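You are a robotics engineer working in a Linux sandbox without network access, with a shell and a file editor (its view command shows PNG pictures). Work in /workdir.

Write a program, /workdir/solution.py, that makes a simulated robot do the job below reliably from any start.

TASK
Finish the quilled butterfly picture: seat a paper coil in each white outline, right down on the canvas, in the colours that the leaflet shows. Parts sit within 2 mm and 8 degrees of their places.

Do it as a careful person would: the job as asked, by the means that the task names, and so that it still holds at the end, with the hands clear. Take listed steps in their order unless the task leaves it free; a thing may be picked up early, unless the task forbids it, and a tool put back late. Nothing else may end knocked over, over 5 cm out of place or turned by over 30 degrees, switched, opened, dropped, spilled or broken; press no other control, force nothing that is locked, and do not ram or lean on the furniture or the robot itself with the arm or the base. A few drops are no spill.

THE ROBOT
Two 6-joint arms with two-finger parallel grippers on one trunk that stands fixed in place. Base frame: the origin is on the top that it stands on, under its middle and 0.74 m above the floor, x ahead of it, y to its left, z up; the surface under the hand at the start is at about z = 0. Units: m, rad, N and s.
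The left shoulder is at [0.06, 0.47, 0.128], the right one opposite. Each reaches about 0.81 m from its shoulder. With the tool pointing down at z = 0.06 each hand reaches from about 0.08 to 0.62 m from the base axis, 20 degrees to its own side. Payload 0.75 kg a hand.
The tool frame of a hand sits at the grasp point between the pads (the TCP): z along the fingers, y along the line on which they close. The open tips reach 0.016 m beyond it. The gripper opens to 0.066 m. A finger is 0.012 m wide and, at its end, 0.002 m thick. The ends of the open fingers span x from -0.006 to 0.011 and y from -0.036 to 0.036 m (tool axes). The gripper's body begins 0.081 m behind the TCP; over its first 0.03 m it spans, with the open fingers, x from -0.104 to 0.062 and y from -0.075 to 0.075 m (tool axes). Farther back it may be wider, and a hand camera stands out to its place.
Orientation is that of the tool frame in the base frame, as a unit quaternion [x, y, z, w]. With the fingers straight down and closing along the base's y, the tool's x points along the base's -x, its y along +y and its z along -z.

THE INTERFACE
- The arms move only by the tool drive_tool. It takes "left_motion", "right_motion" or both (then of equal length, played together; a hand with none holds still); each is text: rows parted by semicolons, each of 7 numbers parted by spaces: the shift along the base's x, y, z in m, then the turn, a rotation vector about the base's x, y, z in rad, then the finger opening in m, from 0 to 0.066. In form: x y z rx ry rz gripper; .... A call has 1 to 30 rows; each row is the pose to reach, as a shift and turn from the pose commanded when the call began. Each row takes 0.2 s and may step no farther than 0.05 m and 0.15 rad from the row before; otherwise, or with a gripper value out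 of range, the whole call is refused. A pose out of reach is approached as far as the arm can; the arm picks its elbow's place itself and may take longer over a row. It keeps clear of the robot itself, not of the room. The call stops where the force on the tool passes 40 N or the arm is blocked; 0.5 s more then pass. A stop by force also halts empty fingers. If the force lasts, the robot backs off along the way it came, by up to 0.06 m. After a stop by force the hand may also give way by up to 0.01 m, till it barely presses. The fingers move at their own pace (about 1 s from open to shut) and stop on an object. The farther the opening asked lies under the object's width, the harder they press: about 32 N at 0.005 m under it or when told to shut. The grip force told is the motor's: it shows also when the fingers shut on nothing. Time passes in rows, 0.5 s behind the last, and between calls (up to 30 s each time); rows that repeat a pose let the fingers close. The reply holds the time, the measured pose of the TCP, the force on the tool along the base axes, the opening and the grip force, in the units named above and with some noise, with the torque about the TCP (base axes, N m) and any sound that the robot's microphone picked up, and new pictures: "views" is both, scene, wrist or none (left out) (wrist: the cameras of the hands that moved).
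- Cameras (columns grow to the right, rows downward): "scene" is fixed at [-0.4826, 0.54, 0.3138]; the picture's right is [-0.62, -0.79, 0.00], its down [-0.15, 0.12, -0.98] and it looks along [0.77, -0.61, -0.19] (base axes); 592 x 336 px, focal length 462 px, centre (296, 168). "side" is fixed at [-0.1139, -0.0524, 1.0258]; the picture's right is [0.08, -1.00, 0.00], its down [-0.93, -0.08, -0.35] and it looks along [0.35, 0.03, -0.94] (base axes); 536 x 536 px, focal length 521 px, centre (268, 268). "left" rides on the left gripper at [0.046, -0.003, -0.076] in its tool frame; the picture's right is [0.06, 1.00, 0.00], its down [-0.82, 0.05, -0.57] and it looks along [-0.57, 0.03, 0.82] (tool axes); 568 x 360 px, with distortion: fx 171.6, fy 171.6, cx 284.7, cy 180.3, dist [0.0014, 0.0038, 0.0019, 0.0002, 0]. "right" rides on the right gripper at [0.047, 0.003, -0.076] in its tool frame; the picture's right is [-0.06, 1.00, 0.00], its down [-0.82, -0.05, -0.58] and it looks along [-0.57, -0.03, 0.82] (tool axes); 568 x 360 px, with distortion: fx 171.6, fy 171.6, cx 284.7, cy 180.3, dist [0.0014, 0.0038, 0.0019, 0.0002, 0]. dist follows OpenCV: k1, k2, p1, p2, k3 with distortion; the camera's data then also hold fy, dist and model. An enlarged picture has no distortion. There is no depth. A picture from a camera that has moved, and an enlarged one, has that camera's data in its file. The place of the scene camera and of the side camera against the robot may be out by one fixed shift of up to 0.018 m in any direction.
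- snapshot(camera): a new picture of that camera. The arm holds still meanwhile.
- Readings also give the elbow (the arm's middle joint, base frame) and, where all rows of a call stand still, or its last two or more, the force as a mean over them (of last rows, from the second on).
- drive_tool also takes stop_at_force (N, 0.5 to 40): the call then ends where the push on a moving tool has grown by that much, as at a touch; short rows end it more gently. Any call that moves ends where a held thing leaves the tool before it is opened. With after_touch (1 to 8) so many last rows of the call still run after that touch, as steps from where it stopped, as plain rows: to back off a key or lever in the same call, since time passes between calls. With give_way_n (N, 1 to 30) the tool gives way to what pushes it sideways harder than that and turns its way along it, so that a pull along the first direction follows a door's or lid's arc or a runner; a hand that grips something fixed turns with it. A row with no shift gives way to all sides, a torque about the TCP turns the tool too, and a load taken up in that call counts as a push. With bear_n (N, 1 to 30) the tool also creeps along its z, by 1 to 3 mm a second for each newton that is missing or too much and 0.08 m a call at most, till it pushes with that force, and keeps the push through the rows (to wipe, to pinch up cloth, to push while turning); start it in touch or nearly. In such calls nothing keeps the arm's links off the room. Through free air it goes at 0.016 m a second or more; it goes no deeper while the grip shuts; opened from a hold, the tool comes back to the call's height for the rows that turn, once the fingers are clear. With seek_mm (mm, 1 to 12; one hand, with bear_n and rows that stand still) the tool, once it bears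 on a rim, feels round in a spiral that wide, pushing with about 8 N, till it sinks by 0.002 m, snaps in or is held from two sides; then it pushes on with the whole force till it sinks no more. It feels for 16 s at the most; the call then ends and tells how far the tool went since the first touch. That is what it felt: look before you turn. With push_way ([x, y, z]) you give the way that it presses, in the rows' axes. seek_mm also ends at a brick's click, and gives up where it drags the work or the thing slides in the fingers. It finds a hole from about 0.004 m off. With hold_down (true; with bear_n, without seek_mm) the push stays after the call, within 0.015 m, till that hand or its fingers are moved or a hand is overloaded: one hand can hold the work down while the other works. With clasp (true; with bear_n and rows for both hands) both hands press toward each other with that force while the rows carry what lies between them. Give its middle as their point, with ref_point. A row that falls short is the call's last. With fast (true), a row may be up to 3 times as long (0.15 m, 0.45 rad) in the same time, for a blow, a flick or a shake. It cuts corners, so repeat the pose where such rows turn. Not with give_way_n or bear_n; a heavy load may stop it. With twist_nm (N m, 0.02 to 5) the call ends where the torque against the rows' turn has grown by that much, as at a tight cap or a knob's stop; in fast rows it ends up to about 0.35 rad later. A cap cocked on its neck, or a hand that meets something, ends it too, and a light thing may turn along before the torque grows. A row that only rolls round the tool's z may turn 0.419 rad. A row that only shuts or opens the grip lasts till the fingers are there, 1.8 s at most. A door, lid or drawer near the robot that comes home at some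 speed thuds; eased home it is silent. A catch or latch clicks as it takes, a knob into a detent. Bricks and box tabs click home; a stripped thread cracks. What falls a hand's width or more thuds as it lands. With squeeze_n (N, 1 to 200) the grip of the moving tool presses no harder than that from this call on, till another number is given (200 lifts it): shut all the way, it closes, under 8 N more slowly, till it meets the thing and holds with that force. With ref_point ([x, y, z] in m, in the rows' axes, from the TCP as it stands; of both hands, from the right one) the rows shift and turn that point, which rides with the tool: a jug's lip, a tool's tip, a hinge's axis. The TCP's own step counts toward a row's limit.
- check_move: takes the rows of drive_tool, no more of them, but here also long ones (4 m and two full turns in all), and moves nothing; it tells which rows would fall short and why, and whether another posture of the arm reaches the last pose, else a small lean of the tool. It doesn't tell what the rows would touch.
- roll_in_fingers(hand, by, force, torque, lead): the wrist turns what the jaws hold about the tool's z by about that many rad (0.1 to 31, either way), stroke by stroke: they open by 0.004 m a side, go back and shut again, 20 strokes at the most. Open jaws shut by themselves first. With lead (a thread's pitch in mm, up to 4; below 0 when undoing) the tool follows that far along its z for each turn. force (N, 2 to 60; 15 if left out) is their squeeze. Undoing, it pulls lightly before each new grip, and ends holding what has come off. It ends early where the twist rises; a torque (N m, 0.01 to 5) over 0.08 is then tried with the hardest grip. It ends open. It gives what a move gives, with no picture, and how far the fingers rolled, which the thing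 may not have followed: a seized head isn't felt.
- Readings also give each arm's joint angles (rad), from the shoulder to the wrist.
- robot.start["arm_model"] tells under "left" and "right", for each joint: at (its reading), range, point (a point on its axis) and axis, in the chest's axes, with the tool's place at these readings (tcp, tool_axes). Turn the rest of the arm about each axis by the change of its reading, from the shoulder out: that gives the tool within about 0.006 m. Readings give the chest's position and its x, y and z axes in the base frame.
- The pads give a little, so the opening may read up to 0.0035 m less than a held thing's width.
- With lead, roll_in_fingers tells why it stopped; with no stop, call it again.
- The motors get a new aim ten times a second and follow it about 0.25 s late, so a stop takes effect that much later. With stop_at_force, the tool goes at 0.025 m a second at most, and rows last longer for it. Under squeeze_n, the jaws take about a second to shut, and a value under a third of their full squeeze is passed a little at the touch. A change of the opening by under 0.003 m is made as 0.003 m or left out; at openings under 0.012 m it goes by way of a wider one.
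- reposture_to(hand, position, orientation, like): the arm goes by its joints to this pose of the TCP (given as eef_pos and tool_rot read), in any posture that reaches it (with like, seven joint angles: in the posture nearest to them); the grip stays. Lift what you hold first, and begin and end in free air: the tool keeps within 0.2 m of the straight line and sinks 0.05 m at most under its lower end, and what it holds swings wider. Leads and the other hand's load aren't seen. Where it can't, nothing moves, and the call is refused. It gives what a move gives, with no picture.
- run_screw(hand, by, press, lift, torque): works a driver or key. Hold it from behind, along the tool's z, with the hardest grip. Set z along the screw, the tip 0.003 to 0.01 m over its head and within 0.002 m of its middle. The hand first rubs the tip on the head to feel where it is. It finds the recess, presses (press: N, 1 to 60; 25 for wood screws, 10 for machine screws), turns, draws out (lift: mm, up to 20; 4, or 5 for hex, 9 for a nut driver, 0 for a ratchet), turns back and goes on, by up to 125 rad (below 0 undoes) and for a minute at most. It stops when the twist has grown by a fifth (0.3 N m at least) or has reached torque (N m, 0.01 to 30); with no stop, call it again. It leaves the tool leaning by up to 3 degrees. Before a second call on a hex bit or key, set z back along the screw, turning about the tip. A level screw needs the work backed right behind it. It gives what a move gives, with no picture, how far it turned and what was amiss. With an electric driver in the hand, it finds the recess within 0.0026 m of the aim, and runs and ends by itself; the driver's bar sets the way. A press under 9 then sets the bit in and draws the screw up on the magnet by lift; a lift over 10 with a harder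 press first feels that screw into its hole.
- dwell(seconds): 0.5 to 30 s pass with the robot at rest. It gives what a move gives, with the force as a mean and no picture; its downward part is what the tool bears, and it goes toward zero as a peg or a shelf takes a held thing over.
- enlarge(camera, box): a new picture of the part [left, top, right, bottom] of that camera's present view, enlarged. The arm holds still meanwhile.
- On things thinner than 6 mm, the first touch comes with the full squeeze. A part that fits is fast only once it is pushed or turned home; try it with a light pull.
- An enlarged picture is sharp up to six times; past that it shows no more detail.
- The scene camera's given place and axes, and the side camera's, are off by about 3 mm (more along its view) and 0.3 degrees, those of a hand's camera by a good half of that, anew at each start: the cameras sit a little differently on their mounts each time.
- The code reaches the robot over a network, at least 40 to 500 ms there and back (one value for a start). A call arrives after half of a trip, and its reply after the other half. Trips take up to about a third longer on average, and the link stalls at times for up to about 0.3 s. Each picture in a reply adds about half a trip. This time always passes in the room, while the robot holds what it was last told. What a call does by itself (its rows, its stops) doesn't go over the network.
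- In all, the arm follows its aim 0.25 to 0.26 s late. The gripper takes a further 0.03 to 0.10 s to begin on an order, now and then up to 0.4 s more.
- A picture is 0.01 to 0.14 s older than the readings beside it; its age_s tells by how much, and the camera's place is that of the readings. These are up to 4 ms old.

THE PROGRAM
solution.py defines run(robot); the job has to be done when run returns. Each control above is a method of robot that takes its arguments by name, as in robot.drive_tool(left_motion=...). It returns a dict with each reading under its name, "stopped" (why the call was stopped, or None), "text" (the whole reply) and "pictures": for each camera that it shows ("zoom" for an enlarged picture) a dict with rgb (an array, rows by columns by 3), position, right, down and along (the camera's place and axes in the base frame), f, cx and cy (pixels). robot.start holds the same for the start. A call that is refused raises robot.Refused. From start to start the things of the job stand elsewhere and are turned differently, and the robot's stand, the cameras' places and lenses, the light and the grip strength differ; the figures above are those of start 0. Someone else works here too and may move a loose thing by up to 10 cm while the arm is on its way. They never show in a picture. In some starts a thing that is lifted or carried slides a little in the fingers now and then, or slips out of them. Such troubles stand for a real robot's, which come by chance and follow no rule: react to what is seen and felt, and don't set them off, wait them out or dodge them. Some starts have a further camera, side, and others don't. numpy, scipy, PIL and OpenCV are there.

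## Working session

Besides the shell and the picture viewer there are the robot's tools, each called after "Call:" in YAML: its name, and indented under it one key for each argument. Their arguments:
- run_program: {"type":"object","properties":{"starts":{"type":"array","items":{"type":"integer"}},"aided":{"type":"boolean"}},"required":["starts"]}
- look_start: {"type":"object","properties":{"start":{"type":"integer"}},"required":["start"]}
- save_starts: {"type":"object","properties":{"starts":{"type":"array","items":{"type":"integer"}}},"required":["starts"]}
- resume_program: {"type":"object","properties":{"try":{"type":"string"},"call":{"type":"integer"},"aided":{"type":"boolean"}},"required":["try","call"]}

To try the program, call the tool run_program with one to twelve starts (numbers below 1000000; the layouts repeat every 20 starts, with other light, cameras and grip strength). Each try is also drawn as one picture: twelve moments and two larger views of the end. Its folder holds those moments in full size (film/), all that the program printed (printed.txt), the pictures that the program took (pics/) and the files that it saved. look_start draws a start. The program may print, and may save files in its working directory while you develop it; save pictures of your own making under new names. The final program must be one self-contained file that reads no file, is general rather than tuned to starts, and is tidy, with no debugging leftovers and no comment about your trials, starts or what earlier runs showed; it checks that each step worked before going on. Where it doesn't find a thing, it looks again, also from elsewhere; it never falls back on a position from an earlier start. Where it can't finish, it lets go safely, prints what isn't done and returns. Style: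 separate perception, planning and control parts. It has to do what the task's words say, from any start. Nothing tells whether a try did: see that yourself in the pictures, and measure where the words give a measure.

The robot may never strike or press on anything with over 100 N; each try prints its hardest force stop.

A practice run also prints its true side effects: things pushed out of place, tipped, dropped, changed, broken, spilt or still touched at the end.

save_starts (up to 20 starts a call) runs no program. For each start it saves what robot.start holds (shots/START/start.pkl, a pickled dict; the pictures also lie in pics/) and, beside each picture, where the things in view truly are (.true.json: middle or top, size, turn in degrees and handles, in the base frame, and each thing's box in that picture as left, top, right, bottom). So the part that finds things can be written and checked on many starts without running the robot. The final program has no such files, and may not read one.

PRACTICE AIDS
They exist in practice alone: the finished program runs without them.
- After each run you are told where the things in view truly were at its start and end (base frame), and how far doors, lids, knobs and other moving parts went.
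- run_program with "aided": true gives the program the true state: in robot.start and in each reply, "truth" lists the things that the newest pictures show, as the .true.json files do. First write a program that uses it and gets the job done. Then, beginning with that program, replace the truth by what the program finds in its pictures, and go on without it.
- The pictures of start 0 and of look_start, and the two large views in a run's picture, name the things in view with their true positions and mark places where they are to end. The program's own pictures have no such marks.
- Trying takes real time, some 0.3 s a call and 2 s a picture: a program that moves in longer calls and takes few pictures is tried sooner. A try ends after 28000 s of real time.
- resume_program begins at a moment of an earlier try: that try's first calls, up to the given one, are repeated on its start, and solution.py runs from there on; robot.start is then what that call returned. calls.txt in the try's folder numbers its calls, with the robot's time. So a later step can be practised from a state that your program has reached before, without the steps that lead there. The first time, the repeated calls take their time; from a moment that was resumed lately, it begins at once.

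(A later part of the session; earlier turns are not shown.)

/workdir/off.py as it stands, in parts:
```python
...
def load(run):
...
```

```bash
cd /workdir && cat src/d_plan.py src/e_arm.py
```

```text
# ======================================================================================================
# Planning: what is in the way, and which postures are good
# ======================================================================================================

def solid(corners):
    """The faces of the convex hull of the corners, as rows of outward normal and offset."""
    return np.unique(ConvexHull(corners).equations.round(6), axis=0)


def post(foot, top, radius):
    ring = radius * at_height(heading(np.arange(10) * np.pi / 5), 0.0)
    return solid(np.vstack([ring + foot, ring + top]))


def distance_to(faces, points):
    return (points @ faces[:, :3].T + faces[:, 3]).max(-1)


def along_edges(corners, count):
    """Points on the closed line through the corners."""
    corners = np.array(corners, float)
    return np.linspace(corners, np.roll(corners, -1, 0), count, endpoint=False).reshape(-1, 3)


TRUNK = [post((0, 0, -0.01), (0, 0, 0.085), 0.05), post((0, 0, 0.07), (-0.1, 0, 0.5), 0.028)]
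HAND_BODY = np.vstack([
    along_edges([(-0.03, -0.075, -0.081), (0.03, -0.075, -0.081), (0.03, 0.075, -0.081), (-0.03, 0.075, -0.081)], 5),
    along_edges([(-0.104, -0.025, -0.085), (-0.06, -0.025, -0.081), (-0.06, 0.025, -0.081), (-0.104, 0.025, -0.085)], 2),
    box_corners((0.04,), (-0.016, 0.0, 0.016), (-0.066,)), box_corners((0.062,), (-0.016, 0.0, 0.016), (-0.075, -0.11)),
    box_corners((-0.03, 0.03), (-0.075, 0.075), (-0.111,)), box_corners((-0.104,), (-0.025, 0.025), (-0.14,)),
    box_corners((-0.04, 0.04), (-0.04, 0.04), (-0.16, -0.23))])
FINGER = np.vstack([np.linspace((x0, y0, TIP_LENGTH), (x1, y1, -0.058), 7)
                    for x0, x1 in ((-0.005, -0.024), (0.007, 0.026)) for y0, y1 in ((0.0, 0.0), (0.002, 0.034))])
# The robot stops a hand short of its arm's foot: points of the hand, and how near to that foot each may come.
GUARDED = np.array([(0.002, 0.005, 0.009), (0.001, 0.005, -0.047), (-0.003, 0.065, -0.134), (-0.011, 0.0, -0.148)])
GUARD_DISTANCES = np.array([0.12, 0.144, 0.152, 0.191])
ARM_FOOT_HEIGHT = 0.042
SWING_LIMITS = np.radians([-64.0, 76.2])
FOREARM_RADIUS = 0.04
TRAVEL_HEIGHT = 0.048
NO_WAY = 1e3


class Space:
    """Judges true postures of the arms against what stands on the table."""

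    def __init__(self, scene, calibration):
        self.scene, self.calibration = scene, calibration

    def clearance(self, hand, q, opening, spare=None):
        """The least distance of the fingers, and of the rest of the hand and the forearm, from anything."""
        chain = self.calibration.chains[hand]
        tool, joints, _ = chain.frames(q)
        half = np.broadcast_to(opening, q.shape[:-1])[..., None, None] / 2 * (0, 1, 0)
        fingers = carry(tool, np.concatenate([FINGER + half, (FINGER + half) * (1, -1, 1)], -2))
        forearm = np.moveaxis(np.linspace(joints[..., 4, :], joints[..., 2, :], 6)[:4], 0, -2)
        points = np.concatenate([fingers, carry(tool, HAND_BODY), forearm], -2)
        x, y = chain.shoulder[:2]
        mount = [post((x, y, -0.01), (x, y, 0.012), 0.115), post((x, y, 0.0), (x, y, 0.2), 0.068)]
        distance = points[..., 2].copy()
        for faces in TRUNK + mount + self.scene.fixtures():
            distance = np.minimum(distance, distance_to(faces, points))
        for coil in self.scene.coils:
            if coil is not spare:
                near = norm(points - coil.pose[:3, 3]) < 0.06
                distance[near] = np.minimum(distance[near], coil.distance(points[near]))
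        distance[..., -4:] -= FOREARM_RADIUS
        return distance[..., :2 * len(FINGER)].min(-1), distance[..., 2 * len(FINGER):].min(-1)

    def strain(self, hand, q):
        """A cost that grows toward the joints' limits and toward the stretched elbow and wrist."""
        chain = self.calibration.chains[hand]
        read = q - self.calibration.offsets(hand)
        room = np.minimum(read - chain.limits[:, 0], chain.limits[:, 1] - read)
        room[..., 0] = 8 * np.minimum(read[..., 0] - SWING_LIMITS[0], SWING_LIMITS[1] - read[..., 0]) + 0.08
        room[..., 2] = np.minimum(room[..., 2], read[..., 2] - 0.5)
        room[..., 4] = np.minimum(room[..., 4], read[..., 4] - 0.2)
        return np.where(room.min(-1) > 0.08, (np.clip(1 - room / 0.35, 0, 1) ** 2).sum(-1), NO_WAY)

    def crowding(self, hand, q, opening):
        """A cost that grows toward the places at which the robot stops the hand short of the foot of its arm."""
        chain = self.calibration.chains[hand]
        foot = carry(inverse(chain.tool(q - self.calibration.offsets(hand))), [(*chain.shoulder[:2], ARM_FOOT_HEIGHT)])
        foot[..., 1] = np.abs(foot[..., 1])
        points = GUARDED + np.asarray(opening)[..., None, None] / 2 * np.outer((1, 1, 0, 0), (0, 1, 0))
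        room = (norm(points - foot) - GUARD_DISTANCES).min(-1)
        return np.where(room > -8 * MM, 12 * np.clip(1 - room / 0.02, 0, None) ** 2, NO_WAY)

    def rate(self, hand, poses, opening, spare=None, margin=0.0):
        """The posture for each tool pose, and its cost."""
        q, reached = self.calibration.chains[hand].solve(poses)
        cost = np.where(reached, self.strain(hand, q) + self.crowding(hand, q, opening), NO_WAY)
        fit = cost < NO_WAY
        fingers, body = self.clearance(hand, q[fit], np.broadcast_to(opening, fit.shape)[fit], spare)
        cost[fit] += np.where((fingers > 1 * MM + margin) & (body > 3 * MM + margin),
                              4 * np.clip(1 - (body - margin) / 0.02, 0, 1) ** 2, NO_WAY)
        return q, cost

    def sweep(self, hand, first, last, count=10):
        """Postures from first to last, with the tool's height and its distance from the shoulder running evenly."""
        chain = self.calibration.chains[hand]
        q = np.linspace(first, last, count)
        tools = chain.tool(q)
        arms = tools[:, :2, 3] - chain.shoulder[:2]
        tools[:, :2, 3] = chain.shoulder[:2] + unit(arms) * np.linspace(norm(arms[0]), norm(arms[-1]), count)[:, None]
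        tools[:, 2, 3] = np.linspace(tools[0, 2, 3], tools[-1, 2, 3], count)
        even, reached = chain.solve(tools, q)
        good = reached.all() and (self.strain(hand, even[1:-1]) < NO_WAY).all()
        return even if good else q

    def route(self, hand, first, last, opening, spare=None):
        """Postures that lead clear of everything from first to last, as well as can be."""
        chain = self.calibration.chains[hand]
        side = np.sign(chain.shoulder[1])
        hub = chain.solve(hand_pose(np.array([0.25, 0.22 * side, 0.13]), 0.0))[0]
        hub[5] = (first[5] + last[5]) / 2

        def lifted(q, height):
            above, reached = chain.solve(raised(chain.tool(q), height), q)
            return above if reached else q

        ends = np.minimum(*self.clearance(hand, np.array([first, last]), opening, spare))
        wanted, best = min(0.015, ends.min() - 2 * MM), (-np.inf, None)
        for height, via in ((0.0, []), (0.03, []), (0.08, []), (0.0, [hub]), (0.06, [hub])):
            stops = [first] + ([lifted(first, height)] + via + [lifted(last, height)] if height else via) + [last]
            way = np.vstack([self.sweep(hand, a, b, int(np.abs(a - b).max() / 0.12) + 3)[1:]
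                             for a, b in zip(stops, stops[1:])])
            clear = np.minimum(*self.clearance(hand, way, opening, spare)).min()
            if clear >= wanted:
                return way
            best = max(best, (clear, way), key=lambda option: option[0])
        return best[1] if best[0] > 0 else None

    def viewpoints(self, hand, point, distance, yaw=None, lean=0.0, opening=FULL_OPENING, near=None):
        """Postures, best first, from which the hand camera sees the point clear of the fingers."""
        yaws, leans = (grid.ravel() for grid in np.meshgrid(np.arange(-12, 12) * np.pi / 12, np.arange(-3, 9) * 0.15))
        sight = self.calibration.mount(hand)[:3, 3] + distance * np.array([-np.sin(0.11), 0.0, np.cos(0.11)])
        poses = np.array([hand_pose(point, *turn) for turn in zip(yaws, leans)]) @ rigid(-sight)
        q, cost = self.rate(hand, poses, opening, margin=0.02)
        cost += 6 * (leans - lean) ** 2
        if yaw is not None:
            cost += 2 * wrap(yaws - yaw) ** 2
        if near is not None:
            cost += 0.1 * np.abs(q - near).max(-1)
        return [q[i] for i in np.argsort(cost)[:5] if cost[i] < NO_WAY]


# ======================================================================================================
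# Planning: grasps, and which coil goes where
# ======================================================================================================

@dataclass(eq=False)
class Grasp:
    """A way to hold a coil: the tool's pose in the coil's frame, and the opening that clears the coil."""
    grip: np.ndarray
    opening: float
    cost: float


def make_grasp(kind, yaw, lean, tip_height, cost, lengthwise=False):
    """The pads meet the coil where it is widest, or at its two ends; the fingers end tip_height over its foot."""
    middle = np.array([kind.centre if lengthwise else 0.0, 0.0, 0.0])
    grip = hand_pose(middle, yaw, lean) @ rigid((-0.001 - 0.005 * np.sin(lean), 0.0, 3.5 * MM - TIP_LENGTH))
    grip = raised(grip, tip_height - carry(grip, FINGER)[:, 2].min())
    span = 2 * np.abs(carry(inverse(grip), kind.body.corners())[:, 1]).max()
    return Grasp(grip, min(span + 0.013, FULL_OPENING), cost + 5 * lean ** 2)


def seating_grasps(kind):
    """Grasps that leave the lower half of the coil free to enter its outline."""
    leans = (-0.5, -0.4, -0.3, -0.15, 0.0, 0.15, 0.3, 0.4, 0.5)
    across = (0.0, np.pi) if kind.symmetry else np.arange(8) * np.pi / 4
    grasps = [make_grasp(kind, yaw, lean, 8.5 * MM, 0.0) for yaw in across for lean in leans]
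    if kind.symmetry:
        grasps += [make_grasp(kind, yaw, lean, 8.5 * MM, 5.0, True) for yaw in (-np.pi / 2, np.pi / 2) for lean in leans]
    return grasps


def fetching_grasps(kind):
    """Grasps that only have to bring a coil to a better place. Askew ones turn the coil as they close."""
    leans = np.r_[-0.6:0.61:0.15, 0.68:1.01:0.04]
    if not kind.symmetry:
        return [make_grasp(kind, yaw, lean, 5.5 * MM, 0.0) for yaw in np.arange(12) * np.pi / 6 for lean in leans]
    askew = np.arange(-4, 5) * (0.1 if kind is LEAF else 0.19)
    return ([make_grasp(kind, side + turn, lean, 5.5 * MM, 8 * turn ** 2 * (3 if kind is LEAF else 1))
             for side in (0.0, np.pi) for turn in askew for lean in leans]
            + [make_grasp(kind, side + turn, lean, 5.5 * MM, 3.0 + 20 * turn ** 2, True)
               for side in (-np.pi / 2, np.pi / 2) for turn in (-0.15, 0.0, 0.15) for lean in leans])


SEATING_GRASPS = {kind: seating_grasps(kind) for kind in KINDS}
FETCHING_GRASPS = {kind: fetching_grasps(kind) for kind in KINDS}


@dataclass
class Move:
    """One hand takes a coil and sets it down at the goal, which is an outline or a place on the way to it."""
    cost: float
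    coil: object
    hand: str
    grasp: Grasp
    goal: np.ndarray
    outline: object = None


class Planner:
    RELAY_COST = 2.0

    def __init__(self, scene, space):
        self.scene, self.space = scene, space
        self.setbacks = {hand: [] for hand in HANDS}

    def avoid(self, hand, tool):
        """Makes tool poses like this one, at which something went wrong, cost more from now on."""
        self.setbacks[hand].append(tool)

    def costs(self, hand, grasps, poses, coil, release=False):
        """The cost of each grasp (rows) on the coil at each pose (columns), with room to rise from it."""
        tools = poses[None] @ np.array([grasp.grip for grasp in grasps])[:, None]
        openings = np.array([grasp.opening - release * 0.005 for grasp in grasps])[:, None]
        q, cost = self.space.rate(hand, tools, openings, coil)
        fit = cost < NO_WAY
        if fit.any():
            for tool in self.setbacks[hand]:
                change = offset(tool, tools[fit])
                cost[fit] += 5 * np.exp(-(norm(change[:, :3]) / 0.02) ** 2 - (norm(change[:, 3:]) / 0.3) ** 2)
            tools[..., 2, 3] += np.maximum(TRAVEL_HEIGHT - poses[:, 2, 3], 0.02)
            above, reached = self.space.calibration.chains[hand].solve(tools[fit], q[fit])
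            cost[fit] += np.where(reached, 0.5 * self.space.strain(hand, above), NO_WAY)
        return np.where(cost < NO_WAY / 2, cost, NO_WAY)

    def seatings(self, coil, outline):
        """For each hand, the cost of each seating grasp at the outline and the pose in which it seats the coil."""
        goals = self.scene.place_of(outline) @ coil.kind.equivalents
        grasps = SEATING_GRASPS[coil.kind]
        table = {}
        for hand in HANDS:
            cost = self.costs(hand, grasps, goals, coil, release=True)
            table[hand] = (cost.min(1) + [grasp.cost for grasp in grasps], goals[cost.argmin(1)])
        return table

    def direct_moves(self, coil, outline):
        grasps = SEATING_GRASPS[coil.kind]
        moves = []
        for hand, (seat, goals) in self.seatings(coil, outline).items():
            cost = seat + self.costs(hand, grasps, coil.pose[None], coil)[:, 0]
            moves += [Move(cost[i], coil, hand, grasps[i], goals[i], outline) for i in np.flatnonzero(cost < NO_WAY)]
        return sorted(moves, key=lambda move: move.cost)

    def free_poses(self, coil):
        return np.array([planar(x, y, yaw, z) for x, y, z in self.scene.free_spots(coil)
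                         for yaw in np.arange(12) * np.pi / 6])

    def relay_moves(self, coil, outline):
        """Moves to a free place from which the coil can be seated, or failing that, to one nearer the middle."""
        poses = self.free_poses(coil)
        onward = 30 + 50 * norm(poses[:, :2, 3] - (0.27, 0.0))
        for hand, (seat, _) in self.seatings(coil, outline).items():
            best = [i for i in np.argsort(seat)[:4] if seat[i] < NO_WAY]
            if best:
                again = self.costs(hand, [SEATING_GRASPS[coil.kind][i] for i in best], poses, coil)
                onward = np.minimum(onward, (again + seat[best, None]).min(0))
        grasps = FETCHING_GRASPS[coil.kind]
        moves = []
        for hand in HANDS:
            take = self.costs(hand, grasps, coil.pose[None], coil)[:, 0] + [grasp.cost for grasp in grasps]
            best = [i for i in np.argsort(take)[:6] if take[i] < NO_WAY]
            if best:
                cost = self.costs(hand, [grasps[i] for i in best], poses, coil, release=True) + take[best, None]
                cost += onward + self.RELAY_COST + 10 * poses[:, 2, 3] + norm(poses[:, :2, 3] - coil.pose[:2, 3])
                moves += [Move(row.min(), coil, hand, grasps[i], poses[row.argmin()])
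                          for i, row in zip(best, cost) if row.min() < NO_WAY]
        return moves

    def resting_place(self, hand, grasp, coil):
        """A free place near the held coil at which the hand can put it down, or None."""
        poses = self.free_poses(coil)
        cost = self.costs(hand, [grasp], poses, coil, release=True)[0]
        cost += 10 * poses[:, 2, 3] + 5 * norm(poses[:, :2, 3] - coil.pose[:2, 3])
        return poses[cost.argmin()] if cost.min() < NO_WAY else None

    def next_move(self, coils, outlines):
        """Pairs coils with outlines and gives the best move for the pair that is easiest now, or None."""
        direct = {(i, j): self.direct_moves(coil, outline)
                  for i, coil in enumerate(coils) for j, outline in enumerate(outlines)
                  if outline.takes(coil) and not self.scene.is_covered(outline, coil)}
        costs = np.full((len(coils), len(outlines)), NO_WAY)
        for (i, j), moves in direct.items():
            costs[i, j] = min(moves[0].cost if moves else NO_WAY, self.RELAY_COST + 1) + 10 * coils[i].failures
        pairs = [pair for pair in zip(*linear_sum_assignment(costs)) if pair in direct]
        for i, j in sorted(pairs, key=lambda pair: costs[pair]):
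            moves = direct[i, j]
            if not moves or moves[0].cost > self.RELAY_COST:
                moves = moves + self.relay_moves(coils[i], outlines[j])
            if moves:
                return min(moves, key=lambda move: move.cost)
        return None


# ======================================================================================================
# Control: one arm
# ======================================================================================================

def pose_read(reply, hand):
    return rigid(reply[hand + '_eef_pos'], Rotation.from_quat(reply[hand + '_tool_rot']).as_rotvec())


class Arm:
    """Moves one arm by joint angles as its motors read them. The aim is what the motors are told."""
    SAG = np.array([0.0, 3.3, 2.2, 0.0, 0.0, 0.0]) * 1e-3
    PLAY = np.array([2.0, 8.0, 4.0, 2.5, 4.0, 3.0]) * 1e-3
    PLAY_PER_LOAD = np.array([0.0, 1.5, 1.2, 0.0, 0.0, 0.0]) * 1e-3
    SQUEEZE = 20.0

    def __init__(self, robot, hand, calibration):
        self.robot, self.hand, self.calibration = robot, hand, calibration
        self.chain = calibration.chains[hand]
        self.opening = FULL_OPENING
        self.read(robot.start)
        self.aim, self.adrift = self.q, False
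        self.lens = robot.start['pictures'][hand]

    def read(self, reply):
        angles = np.array(reply[self.hand + '_joint angles'])[self.chain.used]
        self.q = self.chain.solve(pose_read(reply, self.hand), angles)[0]
        self.gap = reply[self.hand + '_finger_gap']
        self.reply = reply
        return reply

    @property
    def offsets(self):
        return self.calibration.offsets(self.hand)

    @property
    def tool(self):
        return self.chain.tool(self.q + self.offsets)

    def angles_for(self, pose, near=None):
        return self.chain.solve(pose, (self.q if near is None else near) + self.offsets)[0] - self.offsets

    def lag(self, q, way):
        """How far the aim has to lie beyond q for joints that move that way."""
        load = self.chain.gravity(q)
        return -self.SAG * load + way * (self.PLAY + self.PLAY_PER_LOAD * np.abs(load))

    def reposture(self, aim):
        """Goes to an aim by the joints; unlike rows, this does not build on the aim before."""
        pose = self.chain.tool(aim)
        like = np.zeros(self.chain.count)
        like[self.chain.used] = aim
        self.read(self.robot.reposture_to(hand=self.hand, position=pose[:3, 3].tolist(), like=like.tolist(),
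                                          orientation=Rotation.from_matrix(pose[:3, :3]).as_quat().tolist()))
        self.aim = aim

    def regain_aim(self):
        """After a call that was cut short the aim is not known exactly, until a reposture sets it anew."""
        self.aim = self.q + self.lag(self.q, 0)
        with suppress(self.robot.Refused):
            self.reposture(self.aim)
            self.adrift = False

    def play(self, aims, opening=None, **options):
        """Runs through the aims, one row each, and tells whether it got to the last."""
        self.opening = self.opening if opening is None else opening
        aims, cut = np.array(aims), False
        while len(aims) and not cut:
            rows = offset(self.chain.tool(self.aim), self.chain.tool(aims[:30]))
            rows = rows[:max(1, np.argmax(np.r_[norm(rows[:, 3:]) > 2.0, True]))]
            text = ';'.join(' '.join('%.5f' % value for value in (*row, self.opening)) for row in rows)
            self.read(self.robot.drive_tool(**{self.hand + '_motion': text}, views='none', **options))
            self.aim, aims = aims[len(rows) - 1], aims[len(rows):]
            cut = bool(self.reply['stopped']) or 'out of reach' in self.reply['text']
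            if cut: print('# CUT', ncall(), self.reply['stopped'], [l for l in self.reply['text'].split('\n') if 'out of reach' in l])  #D
        self.adrift = self.adrift or cut
        if self.adrift:
            self.regain_aim()
        return not cut

    def rows_to(self, aims, step=0.04):
        """The way through the aims, cut into rows that are short enough."""
        rows, last = [], self.aim
        for aim in aims:
            way = offset(self.chain.tool(np.linspace(last, aim, 9)[:-1]), self.chain.tool(np.linspace(last, aim, 9)[1:]))
            count = int(8 * max(norm(way[:, :3]).max() / step, norm(way[:, 3:]).max() / 0.12)) + 1
            rows += list(np.linspace(last, aim, count + 1)[1:])
            last = aim
        return rows

    def follow(self, postures, step=0.04, opening=None, **options):
        """Runs through the postures, with sag and play allowed for."""
        postures = np.array(postures)
        ways = np.clip(np.diff(np.vstack([self.q, postures]), axis=0) / 0.004, -1, 1)
        return self.play(self.rows_to(postures + self.lag(postures, ways), step), opening, **options)

    def go(self, goal, **options):
        """Takes the tool along a short straight line."""
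        tool, postures = self.tool, [self.q]
        for part in (1 / 3, 2 / 3, 1.0):
            postures.append(self.angles_for(nudged(tool, part * offset(tool, goal), tool[:3, 3]), postures[-1]))
        return self.follow(postures[1:], **options)

    def shift(self, step):
        """Shifts the aim without turning it. The joints follow this most truly where they keep their direction."""
        parts = np.linspace(0, 1, int(norm(step) / 0.005) + 2)[1:]
        poses = np.array([rigid(part * step) for part in parts]) @ self.chain.tool(self.aim)
        return self.play(self.chain.solve(poses, self.aim)[0])

    def rise(self, height):
        return self.go(raised(self.tool, height))

    def grip(self, opening):
        self.play([self.aim] * 2, opening, squeeze_n=self.SQUEEZE)

    def look(self, point, width):
        """A view of the point that is about that wide there."""
        local = carry(inverse(self.tool @ self.calibration.mount(self.hand)), point)
        scale, whole = self.lens['f'] / max(local[2], 0.02), np.flip(self.lens['rgb'].shape[:2])
        size = whole * np.clip(scale * width / whole[0], 1 / 6, 1.0)
        corner = np.clip((self.lens['cx'], self.lens['cy']) + scale * local[:2] - size / 2, 0, whole - size)
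        box = np.round(np.r_[corner, corner + size]).astype(int).tolist()
        picture = self.robot.enlarge(camera=self.hand, box=box)['pictures']['zoom']
        return self.calibration.view(self.hand, picture, self.q, self.gap)
```

```bash
cd /workdir && cat src/f_job.py src/dev.py
```

```text
# ======================================================================================================
# Control: both arms, and looking round
# ======================================================================================================

SIDES = {'left': 1, 'right': -1}
# Distance, turn toward the arm's own side and lean of the views on which an arm is calibrated.
CALIBRATION_VIEWS = ((0.3, 0.0, 0.0), (0.2, -0.9, 0.0), (0.17, -2.0, 0.0), (0.17, -1.4, 0.45), (0.17, -0.3, 0.4),
                     (0.16, 0.8, 0.0))


class Unfinished(Exception):
    """The job cannot go on."""


def hand_for(point):
    return 'left' if point[1] > 0 else 'right'


class Bench:
    """Moves the arms about the table, one at a time, and finds out what stands where."""

    def __init__(self, robot):
        start = robot.start
        self.calibration = Calibration(
            {hand: Chain(start, hand) for hand in HANDS},
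            {hand: inverse(pose_read(start, hand)) @ camera_pose(start['pictures'][hand]) for hand in HANDS})
        self.scene = Scene(self.calibration)
        self.space = Space(self.scene, self.calibration)
        self.arms = {hand: Arm(robot, hand, self.calibration) for hand in HANDS}
        self.active = None

    def rest(self, arm):
        return arm.chain.solve(hand_pose(np.array([0.28, 0.42 * SIDES[arm.hand], 0.21]), 0.0))[0]

    def clear_the_middle(self):
        for arm in self.arms.values():
            arm.reposture(self.rest(arm))

    def park(self):
        if self.active:
            self.travel(self.active, self.rest(self.active), FULL_OPENING)
        self.active = None

    def use(self, hand):
        if self.active is not self.arms[hand]:
            self.park()
        self.active = self.arms[hand]
        return self.active

    def travel(self, arm, q, opening=None, spare=None):
        """Takes the arm to the true posture by a clear way, and tells whether it got there."""
        way = self.space.route(arm.hand, arm.q + arm.offsets, q, arm.opening, spare)
        if way is None:
            return False
        return arm.follow(way - arm.offsets, opening=opening)

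    def look_at(self, hand, point, distance, width, yaw=None, lean=0.0):
        """A view of the point from that distance, or None if the hand cannot get to one."""
        arm, point = self.use(hand), np.array(point, float)
        for q in self.space.viewpoints(hand, point, distance, yaw, lean, near=arm.q)[:2]:
            if self.travel(arm, q, FULL_OPENING):
                return arm.look(point, width)
        return None

    def find_canvas(self):
        """Looks along the middle of the table until most of the pattern is in one view."""
        for hand, x in ((hand, x) for x in (0.26, 0.18, 0.36) for hand in HANDS):
            point = np.array([x, 0.0, CANVAS_TOP])
            for _ in range(2):
                view = self.look_at(hand, point, 0.35, 0.6, 0.0)
                fit = view and sight_canvas(view, None)
                if not fit:
                    break
                if fit.share > 0.93 and view.shows(carry(fit.pose, at_height(WALLS.points, WALL_TOP))).mean() > 0.7:
                    self.calibration.add(view, fit)
                    return
                point = carry(fit.pose, (0.0, 0.0, CANVAS_TOP))
        raise Unfinished('the canvas was not found')

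    def find_leaflet(self):
        """Reads the colours off the leaflet behind the canvas, and gives the view that showed it."""
        for hand, distance in ((hand, distance) for distance in (0.5, 0.56) for hand in HANDS):
            if not self.calibration.sightings[hand]:
                self.sight(hand, *CALIBRATION_VIEWS[0])
            point = self.calibration.canvas[:3, 3] + (0.31, 0.03, 0.12)
            for _ in range(3):
                view = self.look_at(hand, point, distance, 0.9, -0.5 * SIDES[hand], 0.7)
                border = blue_print(view, self.calibration.canvas) if view else None
                if border is None:
                    break
                reading = read_leaflet(view, border)
                if reading:
                    self.scene.leaflet = reading[0]
                    for outline, colour in zip(self.scene.outlines, reading[1]):
                        outline.colour = colour
                    return view
                point = view.cast((border.min(0) + border.max(0)) / 2, point[2])
        raise Unfinished('the leaflet could not be read')

    def sight(self, hand, distance, turn, lean):
        """Adds a view of the canvas to the calibration, and tells whether it was a good one."""
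        point = self.calibration.canvas[:3, 3] + (0.0, 0.02 * SIDES[hand], CANVAS_TOP)
        view = self.look_at(hand, point, distance, 1.55 * distance, turn * SIDES[hand], lean)
        fit = view and sight_canvas(view, self.calibration.canvas)
        if not fit or fit.share < 0.9:
            return False
        self.calibration.add(view, fit)
        return True

    def calibrate(self, hand):
        good = 0
        for stance in 2 * CALIBRATION_VIEWS:
            good += self.sight(hand, *stance)
            if good == len(CALIBRATION_VIEWS):
                break
        if good < 3:
            raise Unfinished('the %s arm could not be calibrated' % hand)

    def survey(self, hand):
        """Views of the hand's half of the table."""
        views = [self.look_at(hand, (x, y * SIDES[hand], 0.0), 0.32, 0.66, 0.0)
                 for x, y in ((0.42, 0.25), (0.28, 0.25), (0.14, 0.25), (0.0, 0.2))]
        return [view for view in views if view]

    def prepare(self):
        """Finds the canvas, reads the leaflet, calibrates both arms and looks for the coils."""
        self.clear_the_middle()
        self.find_canvas()
        leaflet_view, views = self.find_leaflet(), []
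        for hand in sorted(HANDS, key=lambda hand: hand != leaflet_view.hand):
            self.calibrate(hand)
            view = self.calibration.renew(leaflet_view)
            self.scene.leaflet = fit_leaflet(view, print_corners(view, blue_print(view, self.calibration.canvas)))
            views += self.survey(hand)
        for view in views:
            self.scene.update(self.calibration.renew(view))

    def look_round(self, point, turn=0.0):
        """Takes in what lies round the point."""
        hand = hand_for(point)
        view = self.look_at(hand, (*point[:2], 0.0), 0.28, 0.5, turn * SIDES[hand])
        if view:
            self.scene.update(view)

    def close_up(self, point):
        """A close view of the point, by the hand in use if it can get one; else None."""
        first = self.active.hand if self.active else hand_for(point)
        views = (self.look_at(hand, point, 0.16, 0.2) for hand in sorted(HANDS, key=lambda hand: hand != first))
        return next((view for view in views if view), None)

    def search(self, near=None):
        """Looks again, first round the point and then everywhere, until a coil is known for each open outline."""
        stops = []
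        if near is not None:
            stops += [(near + (shift, 0.0, 0.0), 0.0) for shift in (0.0, -0.1, 0.1)]
        for turn in (-0.6, 0.5):
            stops += [((x, y * side), turn) for side in (1, -1) for y in (0.12, 0.38)
                      for x in (0.0, 0.13, 0.26, 0.39, 0.52)]
        for place, turn in stops:
            if not self.scene.lacking():
                break
            STAT.append('s')  #D
            self.look_round(place, turn)

    def recheck(self):
        """Looks closely at each loose coil, and forgets those that aren't there."""
        for coil in self.scene.loose():
            view = self.close_up(coil.middle)
            if view and not self.scene.locate(view, coil):
                self.scene.lose(coil)


# ---- development wrapper ----
import pickle as _pickle, traceback as _tb
np.set_printoptions(precision=2, suppress=True, linewidth=200)
U=np.array([1e3,1e3,1e3,57.3,57.3,57.3])
def show(T): return np.r_[T[:3,3]*1e3,np.degrees(turn_of(T))]
_LOG = []
STAT = []
def note(tag, **kw): _LOG.append(dict(tag=tag, **kw))
def ncall(): return sum('kw' in e for e in _LOG)
class _Logged:
    def __init__(s, robot): s._r = robot; s.start = robot.start; s.Refused = robot.Refused; _LOG.append(dict(tag='start', r=robot.start))
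    def __getattr__(s, name):
        f = getattr(s._r, name)
        def call(**kw):
            r = f(**kw); _LOG.append(dict(tag=name, kw=kw, r=r)); return r
        return call
_look=Arm.look
def _look2(s,point,width):
    v=_look(s,point,width);note('look',h=s.hand,point=point,width=width,values=s.calibration.values.copy(),gains=dict(s.calibration.gains),q=v.q,gap=s.gap);return v
Arm.look=_look2
_play=Arm.play
def _play2(s,aims,*a,**k):
    q0,aim0=s.q,s.aim;ok=_play(s,aims,*a,**k);note('play',h=s.hand,q0=q0,aim0=aim0,aims=np.array(aims),q=s.q,aim=s.aim,ok=ok,opts=k);return ok
Arm.play=_play2
_run = run
def run(robot):
    import sys,contextlib
    f=open('trace.txt','w')
    try:
        with contextlib.redirect_stdout(f): _run(_Logged(robot))
    finally:
        f.write('# '+' '.join(STAT)+' || %d calls\n'%ncall());f.close();print(''.join(l for l in open('trace.txt') if l.startswith(('#','Not done'))))
        _pickle.dump(_LOG, open('log.pkl', 'wb'))
```

```bash
cd /workdir && cat src/g_work.py
```

```text
# ======================================================================================================
# Control: moving one coil
# ======================================================================================================

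APPROACH_HEIGHT = 0.04
HOVER_HEIGHT = WALL_HEIGHT + 10 * MM
# The hand sinks as its fingers close, by this share of its distance from the shoulder.
SINKING = 0.004
# Where the coil is aimed, in the frame of its outline, on the first and on later attempts to seat it.
SEATING_AIMS = MM * np.array([(0, 0), (0, 0), (-0.6, 0), (0.6, 0), (0, 0.6), (0, -0.6)])


class Lost(Exception):
    """The coil is no longer where it was, on the table or in the fingers."""


class Transfer:
    """Carries out one move, and checks each step of it."""

    def __init__(self, bench, planner, move):
        self.bench, self.planner, self.move = bench, planner, move
        self.scene, self.space = bench.scene, bench.space
        self.arm, self.coil = bench.use(move.hand), move.coil
        self.source = self.coil.pose
        self.canvas = bench.calibration.canvas
        self.held = None
        self.spiral_error = np.eye(4)

    def run(self):
        """Tells whether the move went as planned, or has only to be planned anew."""
        if not self.approach():
            return self.give_up(self.source)
        if self.has_moved():
            return True
        if not self.take():
            return self.give_up(self.source)
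        if self.move.outline is None:
            return self.set_down(self.move.goal) or self.give_up(self.move.goal)
        if not self.seat():
            self.put_aside()
            return False
        self.release()
        return self.confirm()

    def give_up(self, pose):
        """Has the planner avoid this grasp for a coil at that pose."""
        self.planner.avoid(self.arm.hand, pose @ self.move.grasp.grip)
        return False

    def measure_lying(self):
        if not self.scene.locate(self.arm.look(self.coil.middle, 0.16), self.coil):
            raise Lost

    def has_moved(self):
        change = offset(self.source, self.coil.pose)
        return norm(change[:2]) > 9 * MM or abs(change[5]) > 0.25

    def approach(self):
        """Brings the open hand over the coil."""
        arm, grasp = self.arm, self.move.grasp
        goal = self.coil.pose @ grasp.grip
        above = arm.chain.solve(raised(goal, APPROACH_HEIGHT), arm.chain.solve(goal)[0])[0]
        if not self.bench.travel(arm, above, grasp.opening):
            return False
        self.measure_lying()
        return True

    def reach(self):
        """Lowers the open fingers round the coil, and tells whether they got there."""
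        arm, grip = self.arm, self.move.grasp.grip
        if not arm.go(raised(self.coil.pose @ grip, 0.018)):
            return False
        self.measure_lying()
        goal = raised(self.coil.pose @ grip, SINKING * norm(self.coil.middle - arm.chain.shoulder))
        error = offset(arm.tool, goal)
        print('    stage', error * U)  #D
        if norm(error[:2]) > 4.5 * MM or norm(error[3:]) > 0.1 or not arm.shift(error[:3] + (0.0, 0.0, 7 * MM)):
            return False
        for _ in range(2):
            moved = arm.shift(offset(arm.tool, goal)[:3])
            error = offset(arm.tool, goal)
            print('    down', error * U)  #D
            if error[2] > -1 * MM or not moved:
                break
        return abs(error[2]) < 2 * MM and norm(error[:2]) < 3 * MM

    def take(self):
        """Grips the coil and lifts it."""
        arm, coil = self.arm, self.coil
        for _ in range(3):
            if self.reach():
                break
            STAT.append('r')  #D
            arm.rise(APPROACH_HEIGHT - offset(coil.pose @ self.move.grasp.grip, arm.tool)[2])
        else:
            return False
        self.source = coil.pose
        arm.grip(0.0)
        print('    grip', arm.gap, arm.reply[arm.hand + '_grip_force'])  #D
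        if not self.grips():
            self.release()
            self.give_up(self.source)
            raise Lost
        follow_coil(arm.look(coil.middle, 0.1), coil, spreads(5 * MM, 1 * MM, 0.03, 0.13), spreads(8 * MM, 2 * MM, 0.13, 0.7))
        self.held = inverse(arm.tool) @ coil.pose
        self.lift()
        return True

    def grips(self):
        return self.arm.gap > 0.6 * self.coil.kind.width

    def check_grip(self):
        self.coil.pose = self.arm.tool @ self.held
        if not self.grips():
            print('# DROP', ncall(), show(self.coil.pose))  #D
            self.held = None
            self.arm.rise(max(TRAVEL_HEIGHT - self.coil.pose[2, 3], 0.01))
            raise Lost

    def lift(self):
        self.arm.rise(max(TRAVEL_HEIGHT - (self.arm.tool @ self.held)[2, 3], 0.01))
        self.check_grip()

    def bring(self, goal):
        """Carries the coil to the place high over the goal, and tells whether it got there."""
        tool = goal @ inverse(self.held)
        q, cost = self.space.rate(self.arm.hand, raised(tool, TRAVEL_HEIGHT - goal[2, 3])[None], self.arm.gap, self.coil)
        arrived = cost[0] < NO_WAY and self.bench.travel(self.arm, q[0], spare=self.coil)
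        self.check_grip()
        return arrived

    def lower(self, goal, height):
        """Shifts the coil's middle to that height over where the goal has it."""
        middle = (self.coil.kind.centre, 0.0, 0.0)
        self.arm.shift(carry(raised(goal, height), middle) - carry(self.arm.tool @ self.held, middle))
        print('    lower', show(inverse(goal) @ self.arm.tool @ self.held), self.arm.reply[self.arm.hand + '_force'])  #D

    def view_held(self):
        """Finds the held coil, which may have slid or tipped, by its spiral. Gives the view, or None."""
        self.check_grip()
        view = self.arm.look(self.coil.middle, 0.12)
        found = follow_coil(view, self.coil, spreads(4 * MM, 2 * MM, 0.06, 0.07), spreads(10 * MM, 5 * MM, 0.37, 0.19))
        return view if found else None

    def measure_held(self):
        """Measures the held coil by its edges, and the canvas under it in the same view, and tells if it could."""
        view = self.view_held()
        if view is None:
            return False
        others = [other.corners() for other in self.scene.coils if other is not self.coil]
        fit = fit_coil(view, self.coil, spreads(2 * MM, 1.5 * MM, 0.04, 0.05), 1.5 * MM, others, exact=True)
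        print('    exact', fit and (fit.visible, round(fit.share, 2)), fit and offset(self.coil.pose, fit.pose) * U)  #D
        self.spiral_error = inverse(self.coil.pose) @ fit.pose if fit else np.eye(4)
        self.coil.pose = self.coil.pose @ self.spiral_error
        self.held = inverse(view.tool) @ self.coil.pose
        self.canvas = self.scene.canvas_in(view, self.canvas)
        return True

    def tip_height(self):
        """How far the fingers end above the coil's foot."""
        return min(carry(inverse(self.held), finger_corners(side, self.arm.gap))[:, 2].min() for side in (-1, 1))

    def seat(self):
        """Lines the coil up and lowers it, again and again until it has gone right down into its outline."""
        place = inverse(self.canvas) @ self.move.goal
        for aim in SEATING_AIMS:
            print('  --', ncall(), aim * 1e3)  #D
            if not self.bring(self.canvas @ place):
                break
            if not self.measure_held() or self.tip_height() < 4.5 * MM:
                STAT.append('tips%.1f' % (self.tip_height() * 1e3))  #D
                return False
            aimed = place @ rigid((*aim, 0.0))
            if self.hover(aimed):
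                self.lower(self.canvas @ aimed, WALL_HEIGHT + 3 * MM)
                self.lower(self.canvas @ aimed, -2 * MM)
                if self.is_down(self.canvas @ place):
                    return True
            else: STAT.append('h')  #D
            self.lift()
        return self.give_up(self.move.goal)

    def hover(self, place):
        """Holds the coil close over that place of the canvas, and tells whether it is lined up with it."""
        self.arm.go(raised(self.canvas @ place, HOVER_HEIGHT) @ inverse(self.held))
        seen = self.measure_held()
        error = offset(self.coil.pose, self.canvas @ place)
        print('    hover', error * U, 'tips %.1f' % (self.tip_height() * 1e3))  #D
        return seen and norm(error[:2]) < 3.5 * MM and norm(error[3:5]) < 0.05 and abs(error[5]) < 0.025

    def is_down(self, goal):
        """Whether the held coil's foot is on the canvas all round, or as near it as the fingers let it get."""
        view = self.view_held()
        if view is None:
            STAT.append('t')  #D
            return False
        self.coil.pose = self.coil.pose @ self.spiral_error
        self.held = inverse(view.tool) @ self.coil.pose
        print('   ', ncall(), 'contact', show(inverse(goal) @ self.coil.pose), 'foot %.1f' % (foot_height(self.coil, goal) * 1e3))  #D
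        STAT.append('%.1f' % (foot_height(self.coil, goal) * 1e3))  #D
        return foot_height(self.coil, goal) < 1.5 * MM + max(WALL_HEIGHT - self.tip_height(), 0.0)

    def release(self):
        self.arm.grip(min(max(self.arm.gap, self.coil.kind.width) + 0.009, FULL_OPENING))
        self.held = None
        self.arm.rise(APPROACH_HEIGHT)

    def confirm(self):
        """Looks at the coil that was let go, and tells whether it sits in its outline."""
        view = self.arm.look(self.coil.middle, 0.14)
        if self.scene.check_seat(view, self.scene.canvas_in(view, self.canvas), self.move.outline, self.coil):
            return True
        STAT.append('UNSEATED')  #D
        self.measure_lying()
        return False

    def set_down(self, goal):
        """Puts the coil down at the goal and tells so, or else back where it came from."""
        arrived = self.bring(goal)
        if not arrived:
            goal = self.source
            if not self.bring(goal):
                goal = levelled(self.coil.pose, self.scene.ground(self.coil.middle))
        if self.view_held():
            self.held = inverse(self.arm.tool) @ self.coil.pose
        self.arm.go(raised(goal, 0.016) @ inverse(self.held))
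        self.lower(goal, 6 * MM)
        self.lower(goal, -1.5 * MM)
        self.check_grip()
        self.release()
        self.coil.pose = goal
        self.measure_lying()
        return arrived

    def put_aside(self):
        """Puts the coil down on a free place, to be taken afresh."""
        grasp = Grasp(inverse(self.held), self.move.grasp.opening, 0.0)
        goal = self.planner.resting_place(self.arm.hand, grasp, self.coil)
        self.set_down(self.source if goal is None else goal)


# ======================================================================================================
# The job
# ======================================================================================================

class Job:
    ROUNDS = 3
    MOST_MOVES = 50
    MOST_FAILURES = 7

    def __init__(self, robot):
        self.bench = Bench(robot)
        self.scene = self.bench.scene
        self.planner = Planner(self.scene, self.bench.space)
        self.refused = robot.Refused
        self.moves_left = self.MOST_MOVES
        self.transfer = None

    def next_move(self):
        """The leaflet asks for the round coil first."""
        coils = [coil for coil in self.scene.loose() if coil.failures < self.MOST_FAILURES]
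        outlines = self.scene.open_outlines()
        first = [outline for outline in outlines if outline.kind is ROUND]
        return self.planner.next_move(coils, first) or self.planner.next_move(coils, outlines)

    def carry_out(self, move):
        print('=====', ncall(), move.hand, move.coil.kind.name, move.coil.colour, 'cost %.2f' % move.cost, move.outline and self.scene.outlines.index(move.outline), show(move.coil.pose), show(move.grasp.grip))  #D
        STAT.append('| %d %s%s' % (ncall(), move.coil.kind.name[0], self.scene.outlines.index(move.outline) if move.outline else '>'))  #D
        self.moves_left -= 1
        self.transfer = Transfer(self.bench, self.planner, move)
        try:
            if not self.transfer.run():
                STAT.append('FAIL')  #D
                move.coil.failures += 1
                self.bench.look_round(move.coil.middle)
                self.bench.search()
        except Lost:
            STAT.append('LOST')  #D
            self.scene.lose(move.coil)
            self.bench.search(move.coil.middle)

    def inspect(self):
        """Looks at every seated coil once more. One that is no longer down in its outline counts as loose."""
        unchecked = [outline for outline in self.scene.outlines if outline.coil]
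        while unchecked:
            first = unchecked.pop(0)
            view = self.bench.close_up(first.coil.middle)
            if view is None:
                continue
            canvas = self.scene.canvas_in(view, self.bench.calibration.canvas)
            if not self.scene.check_seat(view, canvas, first, first.coil):
                STAT.append('REDO%d' % self.scene.outlines.index(first))  #D
                first.coil = None
            unchecked = [outline for outline in unchecked if not (
                view.shows(outline.coil.corners()).all() and self.scene.check_seat(view, canvas, outline, outline.coil))]

    def run(self):
        self.bench.prepare()
        for _ in range(self.ROUNDS):
            self.bench.search()
            while self.moves_left and (move := self.next_move()):
                self.carry_out(move)
            STAT.append('| %d' % ncall())  #D
            self.inspect()
            if not self.scene.open_outlines():
                break
            self.bench.recheck()
        self.bench.look_at(self.bench.active.hand, self.bench.calibration.canvas[:3, 3] + (0, 0, WALL_TOP), 0.25, 0.42, 0.0)  #D
        note('final')  #D

    def withdraw(self):
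        """Puts down what is still in the hand, and takes the hand out of the way."""
        if self.transfer and self.transfer.held is not None:
            with suppress(Lost, self.refused):
                self.transfer.put_aside()
        with suppress(self.refused):
            self.bench.park()


def run(robot):
    job = Job(robot)
    try:
        job.run()
    except Exception as trouble:
        print('Not done: %s (%s).' % (trouble, type(trouble).__name__))
        print(''.join('# ' + line + '\n' for line in _tb.format_exc().split('\n')))  #D
    job.withdraw()
    for outline in job.scene.open_outlines():
        print('Not done: a %s outline has no coil.' % outline.kind.name)
```

```bash
cd /workdir && ls shots | head -30 | tr '\n' ' '; ls shots/0/pics; python3 - <<'E'
import json,glob
j=json.load(open(glob.glob('shots/0/pics/*side*.true.json')[0]))
print(type(j))
it=j if isinstance(j,list) else j.get('things',j)
for t in it: print({k:v for k,v in t.items() if k!='box'})
E
grep -c DROP runs/0[2-3]*/trace.txt | grep -v ':0'; ls runs | tail -30 | tr '\n' ' '
```

```text
0 1 10 11 12 13 14 15 16 17 18 19 2 20 21 22 23 24 25 26 27 28 29 3 30 31 32 33 34 35 000_left.json
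000_left.png
000_left.true.json
000_right.json
000_right.png
000_right.true.json
000_scene.json
000_scene.png
000_scene.true.json
000_side.json
000_side.png
000_side.true.json
<class 'dict'>
{'name': 'round coil', 'centre': [0.237, 0.167, 0.008], 'size': [0.022, 0.022, 0.015], 'yaw': 118.0, 'tilt': 0, 'foot_top_z': [0.0, 0.015]}
{'name': 'petal coil', 'centre': [0.256, 0.286, 0.008], 'size': [0.046, 0.026, 0.015], 'yaw': 100.0, 'tilt': 0, 'foot_top_z': [0.0, 0.015]}
{'name': 'petal coil', 'centre': [0.184, 0.288, 0.008], 'size': [0.046, 0.026, 0.015], 'yaw': -119.0, 'tilt': 0, 'foot_top_z': [0.0, 0.015]}
{'name': 'petal coil', 'centre': [0.047, -0.233, 0.008], 'size': [0.046, 0.026, 0.015], 'yaw': -14.0, 'tilt': 0, 'foot_top_z': [0.0, 0.015]}
{'name': 'petal coil', 'centre': [0.186, 0.165, 0.008], 'size': [0.046, 0.026, 0.015], 'yaw': 78.0, 'tilt': 0, 'foot_top_z': [0.0, 0.015]}
{'name': 'petal coil', 'centre': [0.206, -0.303, 0.008], 'size': [0.046, 0.026, 0.015], 'yaw': 108.0, 'tilt': 0, 'foot_top_z': [0.0, 0.015]}
{'name': 'petal coil', 'centre': [0.246, 0.226, 0.008], 'size': [0.046, 0.026, 0.015], 'yaw': 13.0, 'tilt': 0, 'foot_top_z': [0.0, 0.015]}
{'name': 'leaf coil', 'centre': [0.321, -0.228, 0.008], 'size': [0.052, 0.021, 0.015], 'yaw': 139.0, 'tilt': 0, 'foot_top_z': [0.0, 0.015]}
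{'name': 'leaf coil', 'centre': [0.421, -0.365, 0.008], 'size': [0.052, 0.021, 0.015], 'yaw': -98.0, 'tilt': 0, 'foot_top_z': [0.0, 0.015]}
{'name': 'wing coil', 'centre': [0.148, -0.245, 0.008], 'size': [0.032, 0.021, 0.015], 'yaw': 134.0, 'tilt': 0, 'foot_top_z': [0.0, 0.015]}
{'name': 'wing coil', 'centre': [0.135, -0.35, 0.008], 'size': [0.032, 0.021, 0.015], 'yaw': 63.0, 'tilt': 0, 'foot_top_z': [0.0, 0.015]}
{'name': 'leaflet', 'centre': [0.531, -0.031, 0.133], 'size': [0.42, 0.193, 0.265], 'yaw': -86.0, 'tilt': 0, 'foot_top_z': [0.0, 0.265]}
{'name': 'outlined canvas', 'centre': [0.23, -0.03, 0.011], 'size': [0.24, 0.2, 0.022], 'yaw': -90.0, 'tilt': 0, 'foot_top_z': [0.0, 0.022]}
{'name': 'dye tub', 'centre': [0.66, 0.27, 0.027], 'size': [0.04, 0.04, 0.053], 'yaw': -105.0, 'tilt': 0, 'foot_top_z': [0.0, 0.053]}
runs/030_start31/trace.txt:1
020_start5 020_start7 022_start11 022_start12 022_start18 022_start8 023_start11 023_start8 024_start11 024_start3 024_start7 024_start8 025_start0 025_start8 026_start21 026_start22 026_start23 026_start24 026_start25 026_start26 026_start27 026_start29 026_start30 026_start31 027_start25 027_start27 028_start27 029_start26 030_start25 030_start31 
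```

```bash
cd /workdir && ls runs/030_start31 | head; grep -n -B14 -A6 DROP runs/030_start31/trace.txt | head -60; sed -n 176,183p runs/030_start31/calls.txt | cut -c1-260; cat off.py
```

```text
calls.txt
film
film.png
log.pkl
pics
printed.txt
solution.py
trace.txt
130-    166 spiral 0.89 [ 0.07  0.05  0.22  0.18 -0.21  0.11]
131-    166 contact [ 0.62  0.36 -0.41 -0.13 -0.08 -0.23] foot -0.4
132-    canvas (66, 1.0) [ 0.39 -0.18 -0.18  0.01 -0.02 -0.05]
133-    169 spiral 0.93 [-0.18 -0.7  -0.16  0.06 -0.32 -0.02]
134-    seated? aside 0.7 tilt 0.3 foot -0.1
135-===== 169 right leaf green cost 0.45 9 [ 358.8  -160.92    0.31    0.      0.    174.18] [   3.24    0.     25.26   -0.   -162.81   -0.  ]
136-    171 spiral 0.91 [-0.68  1.18 -1.57 -0.27 -1.34 -1.09]
137-    173 spiral 0.92 [-0.14  0.1   0.05 -0.12 -1.01 -0.02]
138-    stage [  0.32   1.1  -17.98  -0.06  -0.01  -0.18]
139-    down [-0.41  0.02  0.21 -0.01 -0.13  0.17]
140-    grip 0.0197 19.4
141-    177 spiral 0.94 [-0.38 -0.19 -0.38  0.06 -0.7   0.02]
142-  -- 178 [0. 0.]
143-# CUT 179 stopped in row 7 (right hand): the held thing left the tool; the commanded pose is now the measured one []
144:# DROP 180 [ 320.41 -130.86   46.01    5.66  -16.37  132.98]
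145-===== 184 right leaf green cost 0.45 9 [ 294.92 -252.06    0.31    0.      0.    153.78] [   3.24    0.     25.26   -0.   -162.81   -0.  ]
146-    187 spiral 0.90 [-1.53  1.76 -0.89 -0.55 -1.33  1.05]
147-    189 spiral 0.92 [-0.15  0.43 -0.11 -0.44 -1.05  0.16]
148-    stage [  0.22  -0.33 -16.1   -0.09   0.19   0.1 ]
149-    down [ 0.58 -0.04 -0.63 -0.07  0.17 -0.05]
150-    grip 0.0197 19.4
176 224.4 s drive_tool
177 224.5 s enlarge
178 225.7 s drive_tool
179 228.1 s drive_tool
180 228.9 s reposture_to
181 230.1 s drive_tool
182 236.6 s drive_tool
183 237.7 s drive_tool
import pickle,sys,time,json,glob,os
SRC=[f for f in('a_base','b_see','c_coil','c0_spiral','c1_leaflet','c2_scene','d_plan','e_arm') if os.path.exists(f'/workdir/src/{f}.py')]
exec('from builtins import *\n'+''.join(open('/workdir/src/'+f+'.py').read() for f in SRC))
np.set_printoptions(precision=3,suppress=True,linewidth=200)
U=np.array([1e3,1e3,1e3,57.3,57.3,57.3])
KN={'round coil':ROUND,'petal coil':PETAL,'wing coil':WING,'leaf coil':LEAF}
def load(run):
    L=pickle.load(open(f'/workdir/runs/{run}/log.pkl','rb'));st=L[0]['r']
    cal=Calibration({h:Chain(st,h) for h in HANDS},{h:inverse(pose_read(st,h))@camera_pose(st['pictures'][h]) for h in HANDS})
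    pics=[];last={h:st for h in HANDS};n=0
    for e in L[1:]:
        if e['tag']=='cal': cal.values=e['values']
        if 'kw' in e:
            n+=1
            for h in HANDS:
                if h+'_eef_pos' in e['r']: last[h]=e['r']
            if e['tag']=='enlarge':
                h=e['kw']['camera'];r=last[h]
                pics.append(dict(n=n,h=h,pic=e['r']['pictures']['zoom'],q=np.array(r[h+'_joint angles'])[cal.chains[h].used],gap=r[h+'_finger_gap'],what='cal',truth=e['r'].get('truth'),box=e['kw']['box']))
        if e['tag']=='view': pics[-1]['what']=e['what']
    return L,st,cal,pics
def mk(cal,p): return cal.view(p['h'],p['pic'],p['q'],p['gap'])
def save(name,ims,cols=3,scale=1):
    h=max(i.shape[0] for i in ims);w=max(i.shape[1] for i in ims);rows=-(-len(ims)//cols)
    out=np.zeros((rows*h,cols*w,3),np.uint8)
    for k,i in enumerate(ims):
        i=np.clip(i,0,255).astype(np.uint8)
        if i.ndim==2:i=np.dstack([i]*3)
        out[k//cols*h:k//cols*h+i.shape[0],k%cols*w:k%cols*w+i.shape[1]]=i
    cv2.imwrite(f'/workdir/v/{name}.png',cv2.resize(out,None,fx=scale,fy=scale,interpolation=cv2.INTER_AREA if scale<1 else cv2.INTER_CUBIC)[...,::-1])
def recal(run,verbose=False):
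    L,st,cal,pics=load(run)
    f=f'/tmp/cal_{run}.pkl'
    if os.path.exists(f) and not verbose:
        cal.values,cal.gains=pickle.load(open(f,'rb'));return L,st,cal,pics
    c=cal.values[24:28].copy();cal.values=cal.values*0;cal.values[24:28]=c
    for p in pics:
        if p['what']=='cal':
            v=mk(cal,p);fit=sight_canvas(v,cal.canvas)
            if verbose: print(run,p['h'],fit and (fit.visible,round(fit.share,2)))
            if fit and fit.share>.9: cal.add(v,fit)
    pickle.dump((cal.values,cal.gains),open(f,'wb'))
    return L,st,cal,pics
def true_pose(t):
    k=KN[t['name']];return planar(*t['centre'][:2],np.radians(t['yaw']+180))@rigid((-k.centre,0,0))
def true_leaflet(T):
    l=[t for t in T if t['name']=='leaflet'][0];return planar(*l['centre'][:2],np.radians(l['yaw']))@rigid((0,-.0965,0))
def draw(v,coils,col=(0,255,255)):
    im=np.clip(v.rgb,0,255).astype(np.uint8).copy()
    for c in coils:
        e,_=c.kind.body.silhouette(carry(inverse(c.pose),v.eye))
        for p in v.project(carry(c.pose,e)): cv2.circle(im,(int(round(p[0])),int(round(p[1]))),1 if v.pixel_size(c.middle)<.0005 else 0,col,-1)
    return im
WANT={(ROUND,'yellow'),(PETAL,'pink'),(PETAL,'purple'),(WING,'orange'),(LEAF,'green')}
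def looks(run):
    """views as the program saw them, by call number"""
    L=pickle.load(open(f'/workdir/runs/{run}/log.pkl','rb'));st=L[0]['r']
    cal=Calibration({h:Chain(st,h) for h in HANDS},{h:inverse(pose_read(st,h))@camera_pose(st['pictures'][h]) for h in HANDS})
    out={};n=0
    for e in L[1:]:
        if 'kw' in e:
            n+=1
            if e['tag']=='enlarge': pic=e['r']['pictures']['zoom']
        if e['tag']=='look':
            cal.values,cal.gains=e['values'],e['gains'];v=cal.view(e['h'],pic,e['q'],e['gap']);v.canvas=cal.canvas;v.width=e['width'];v.point=e['point'];out[n]=v
    cal.sightings={'left':[1]}
    return L,cal,out
```

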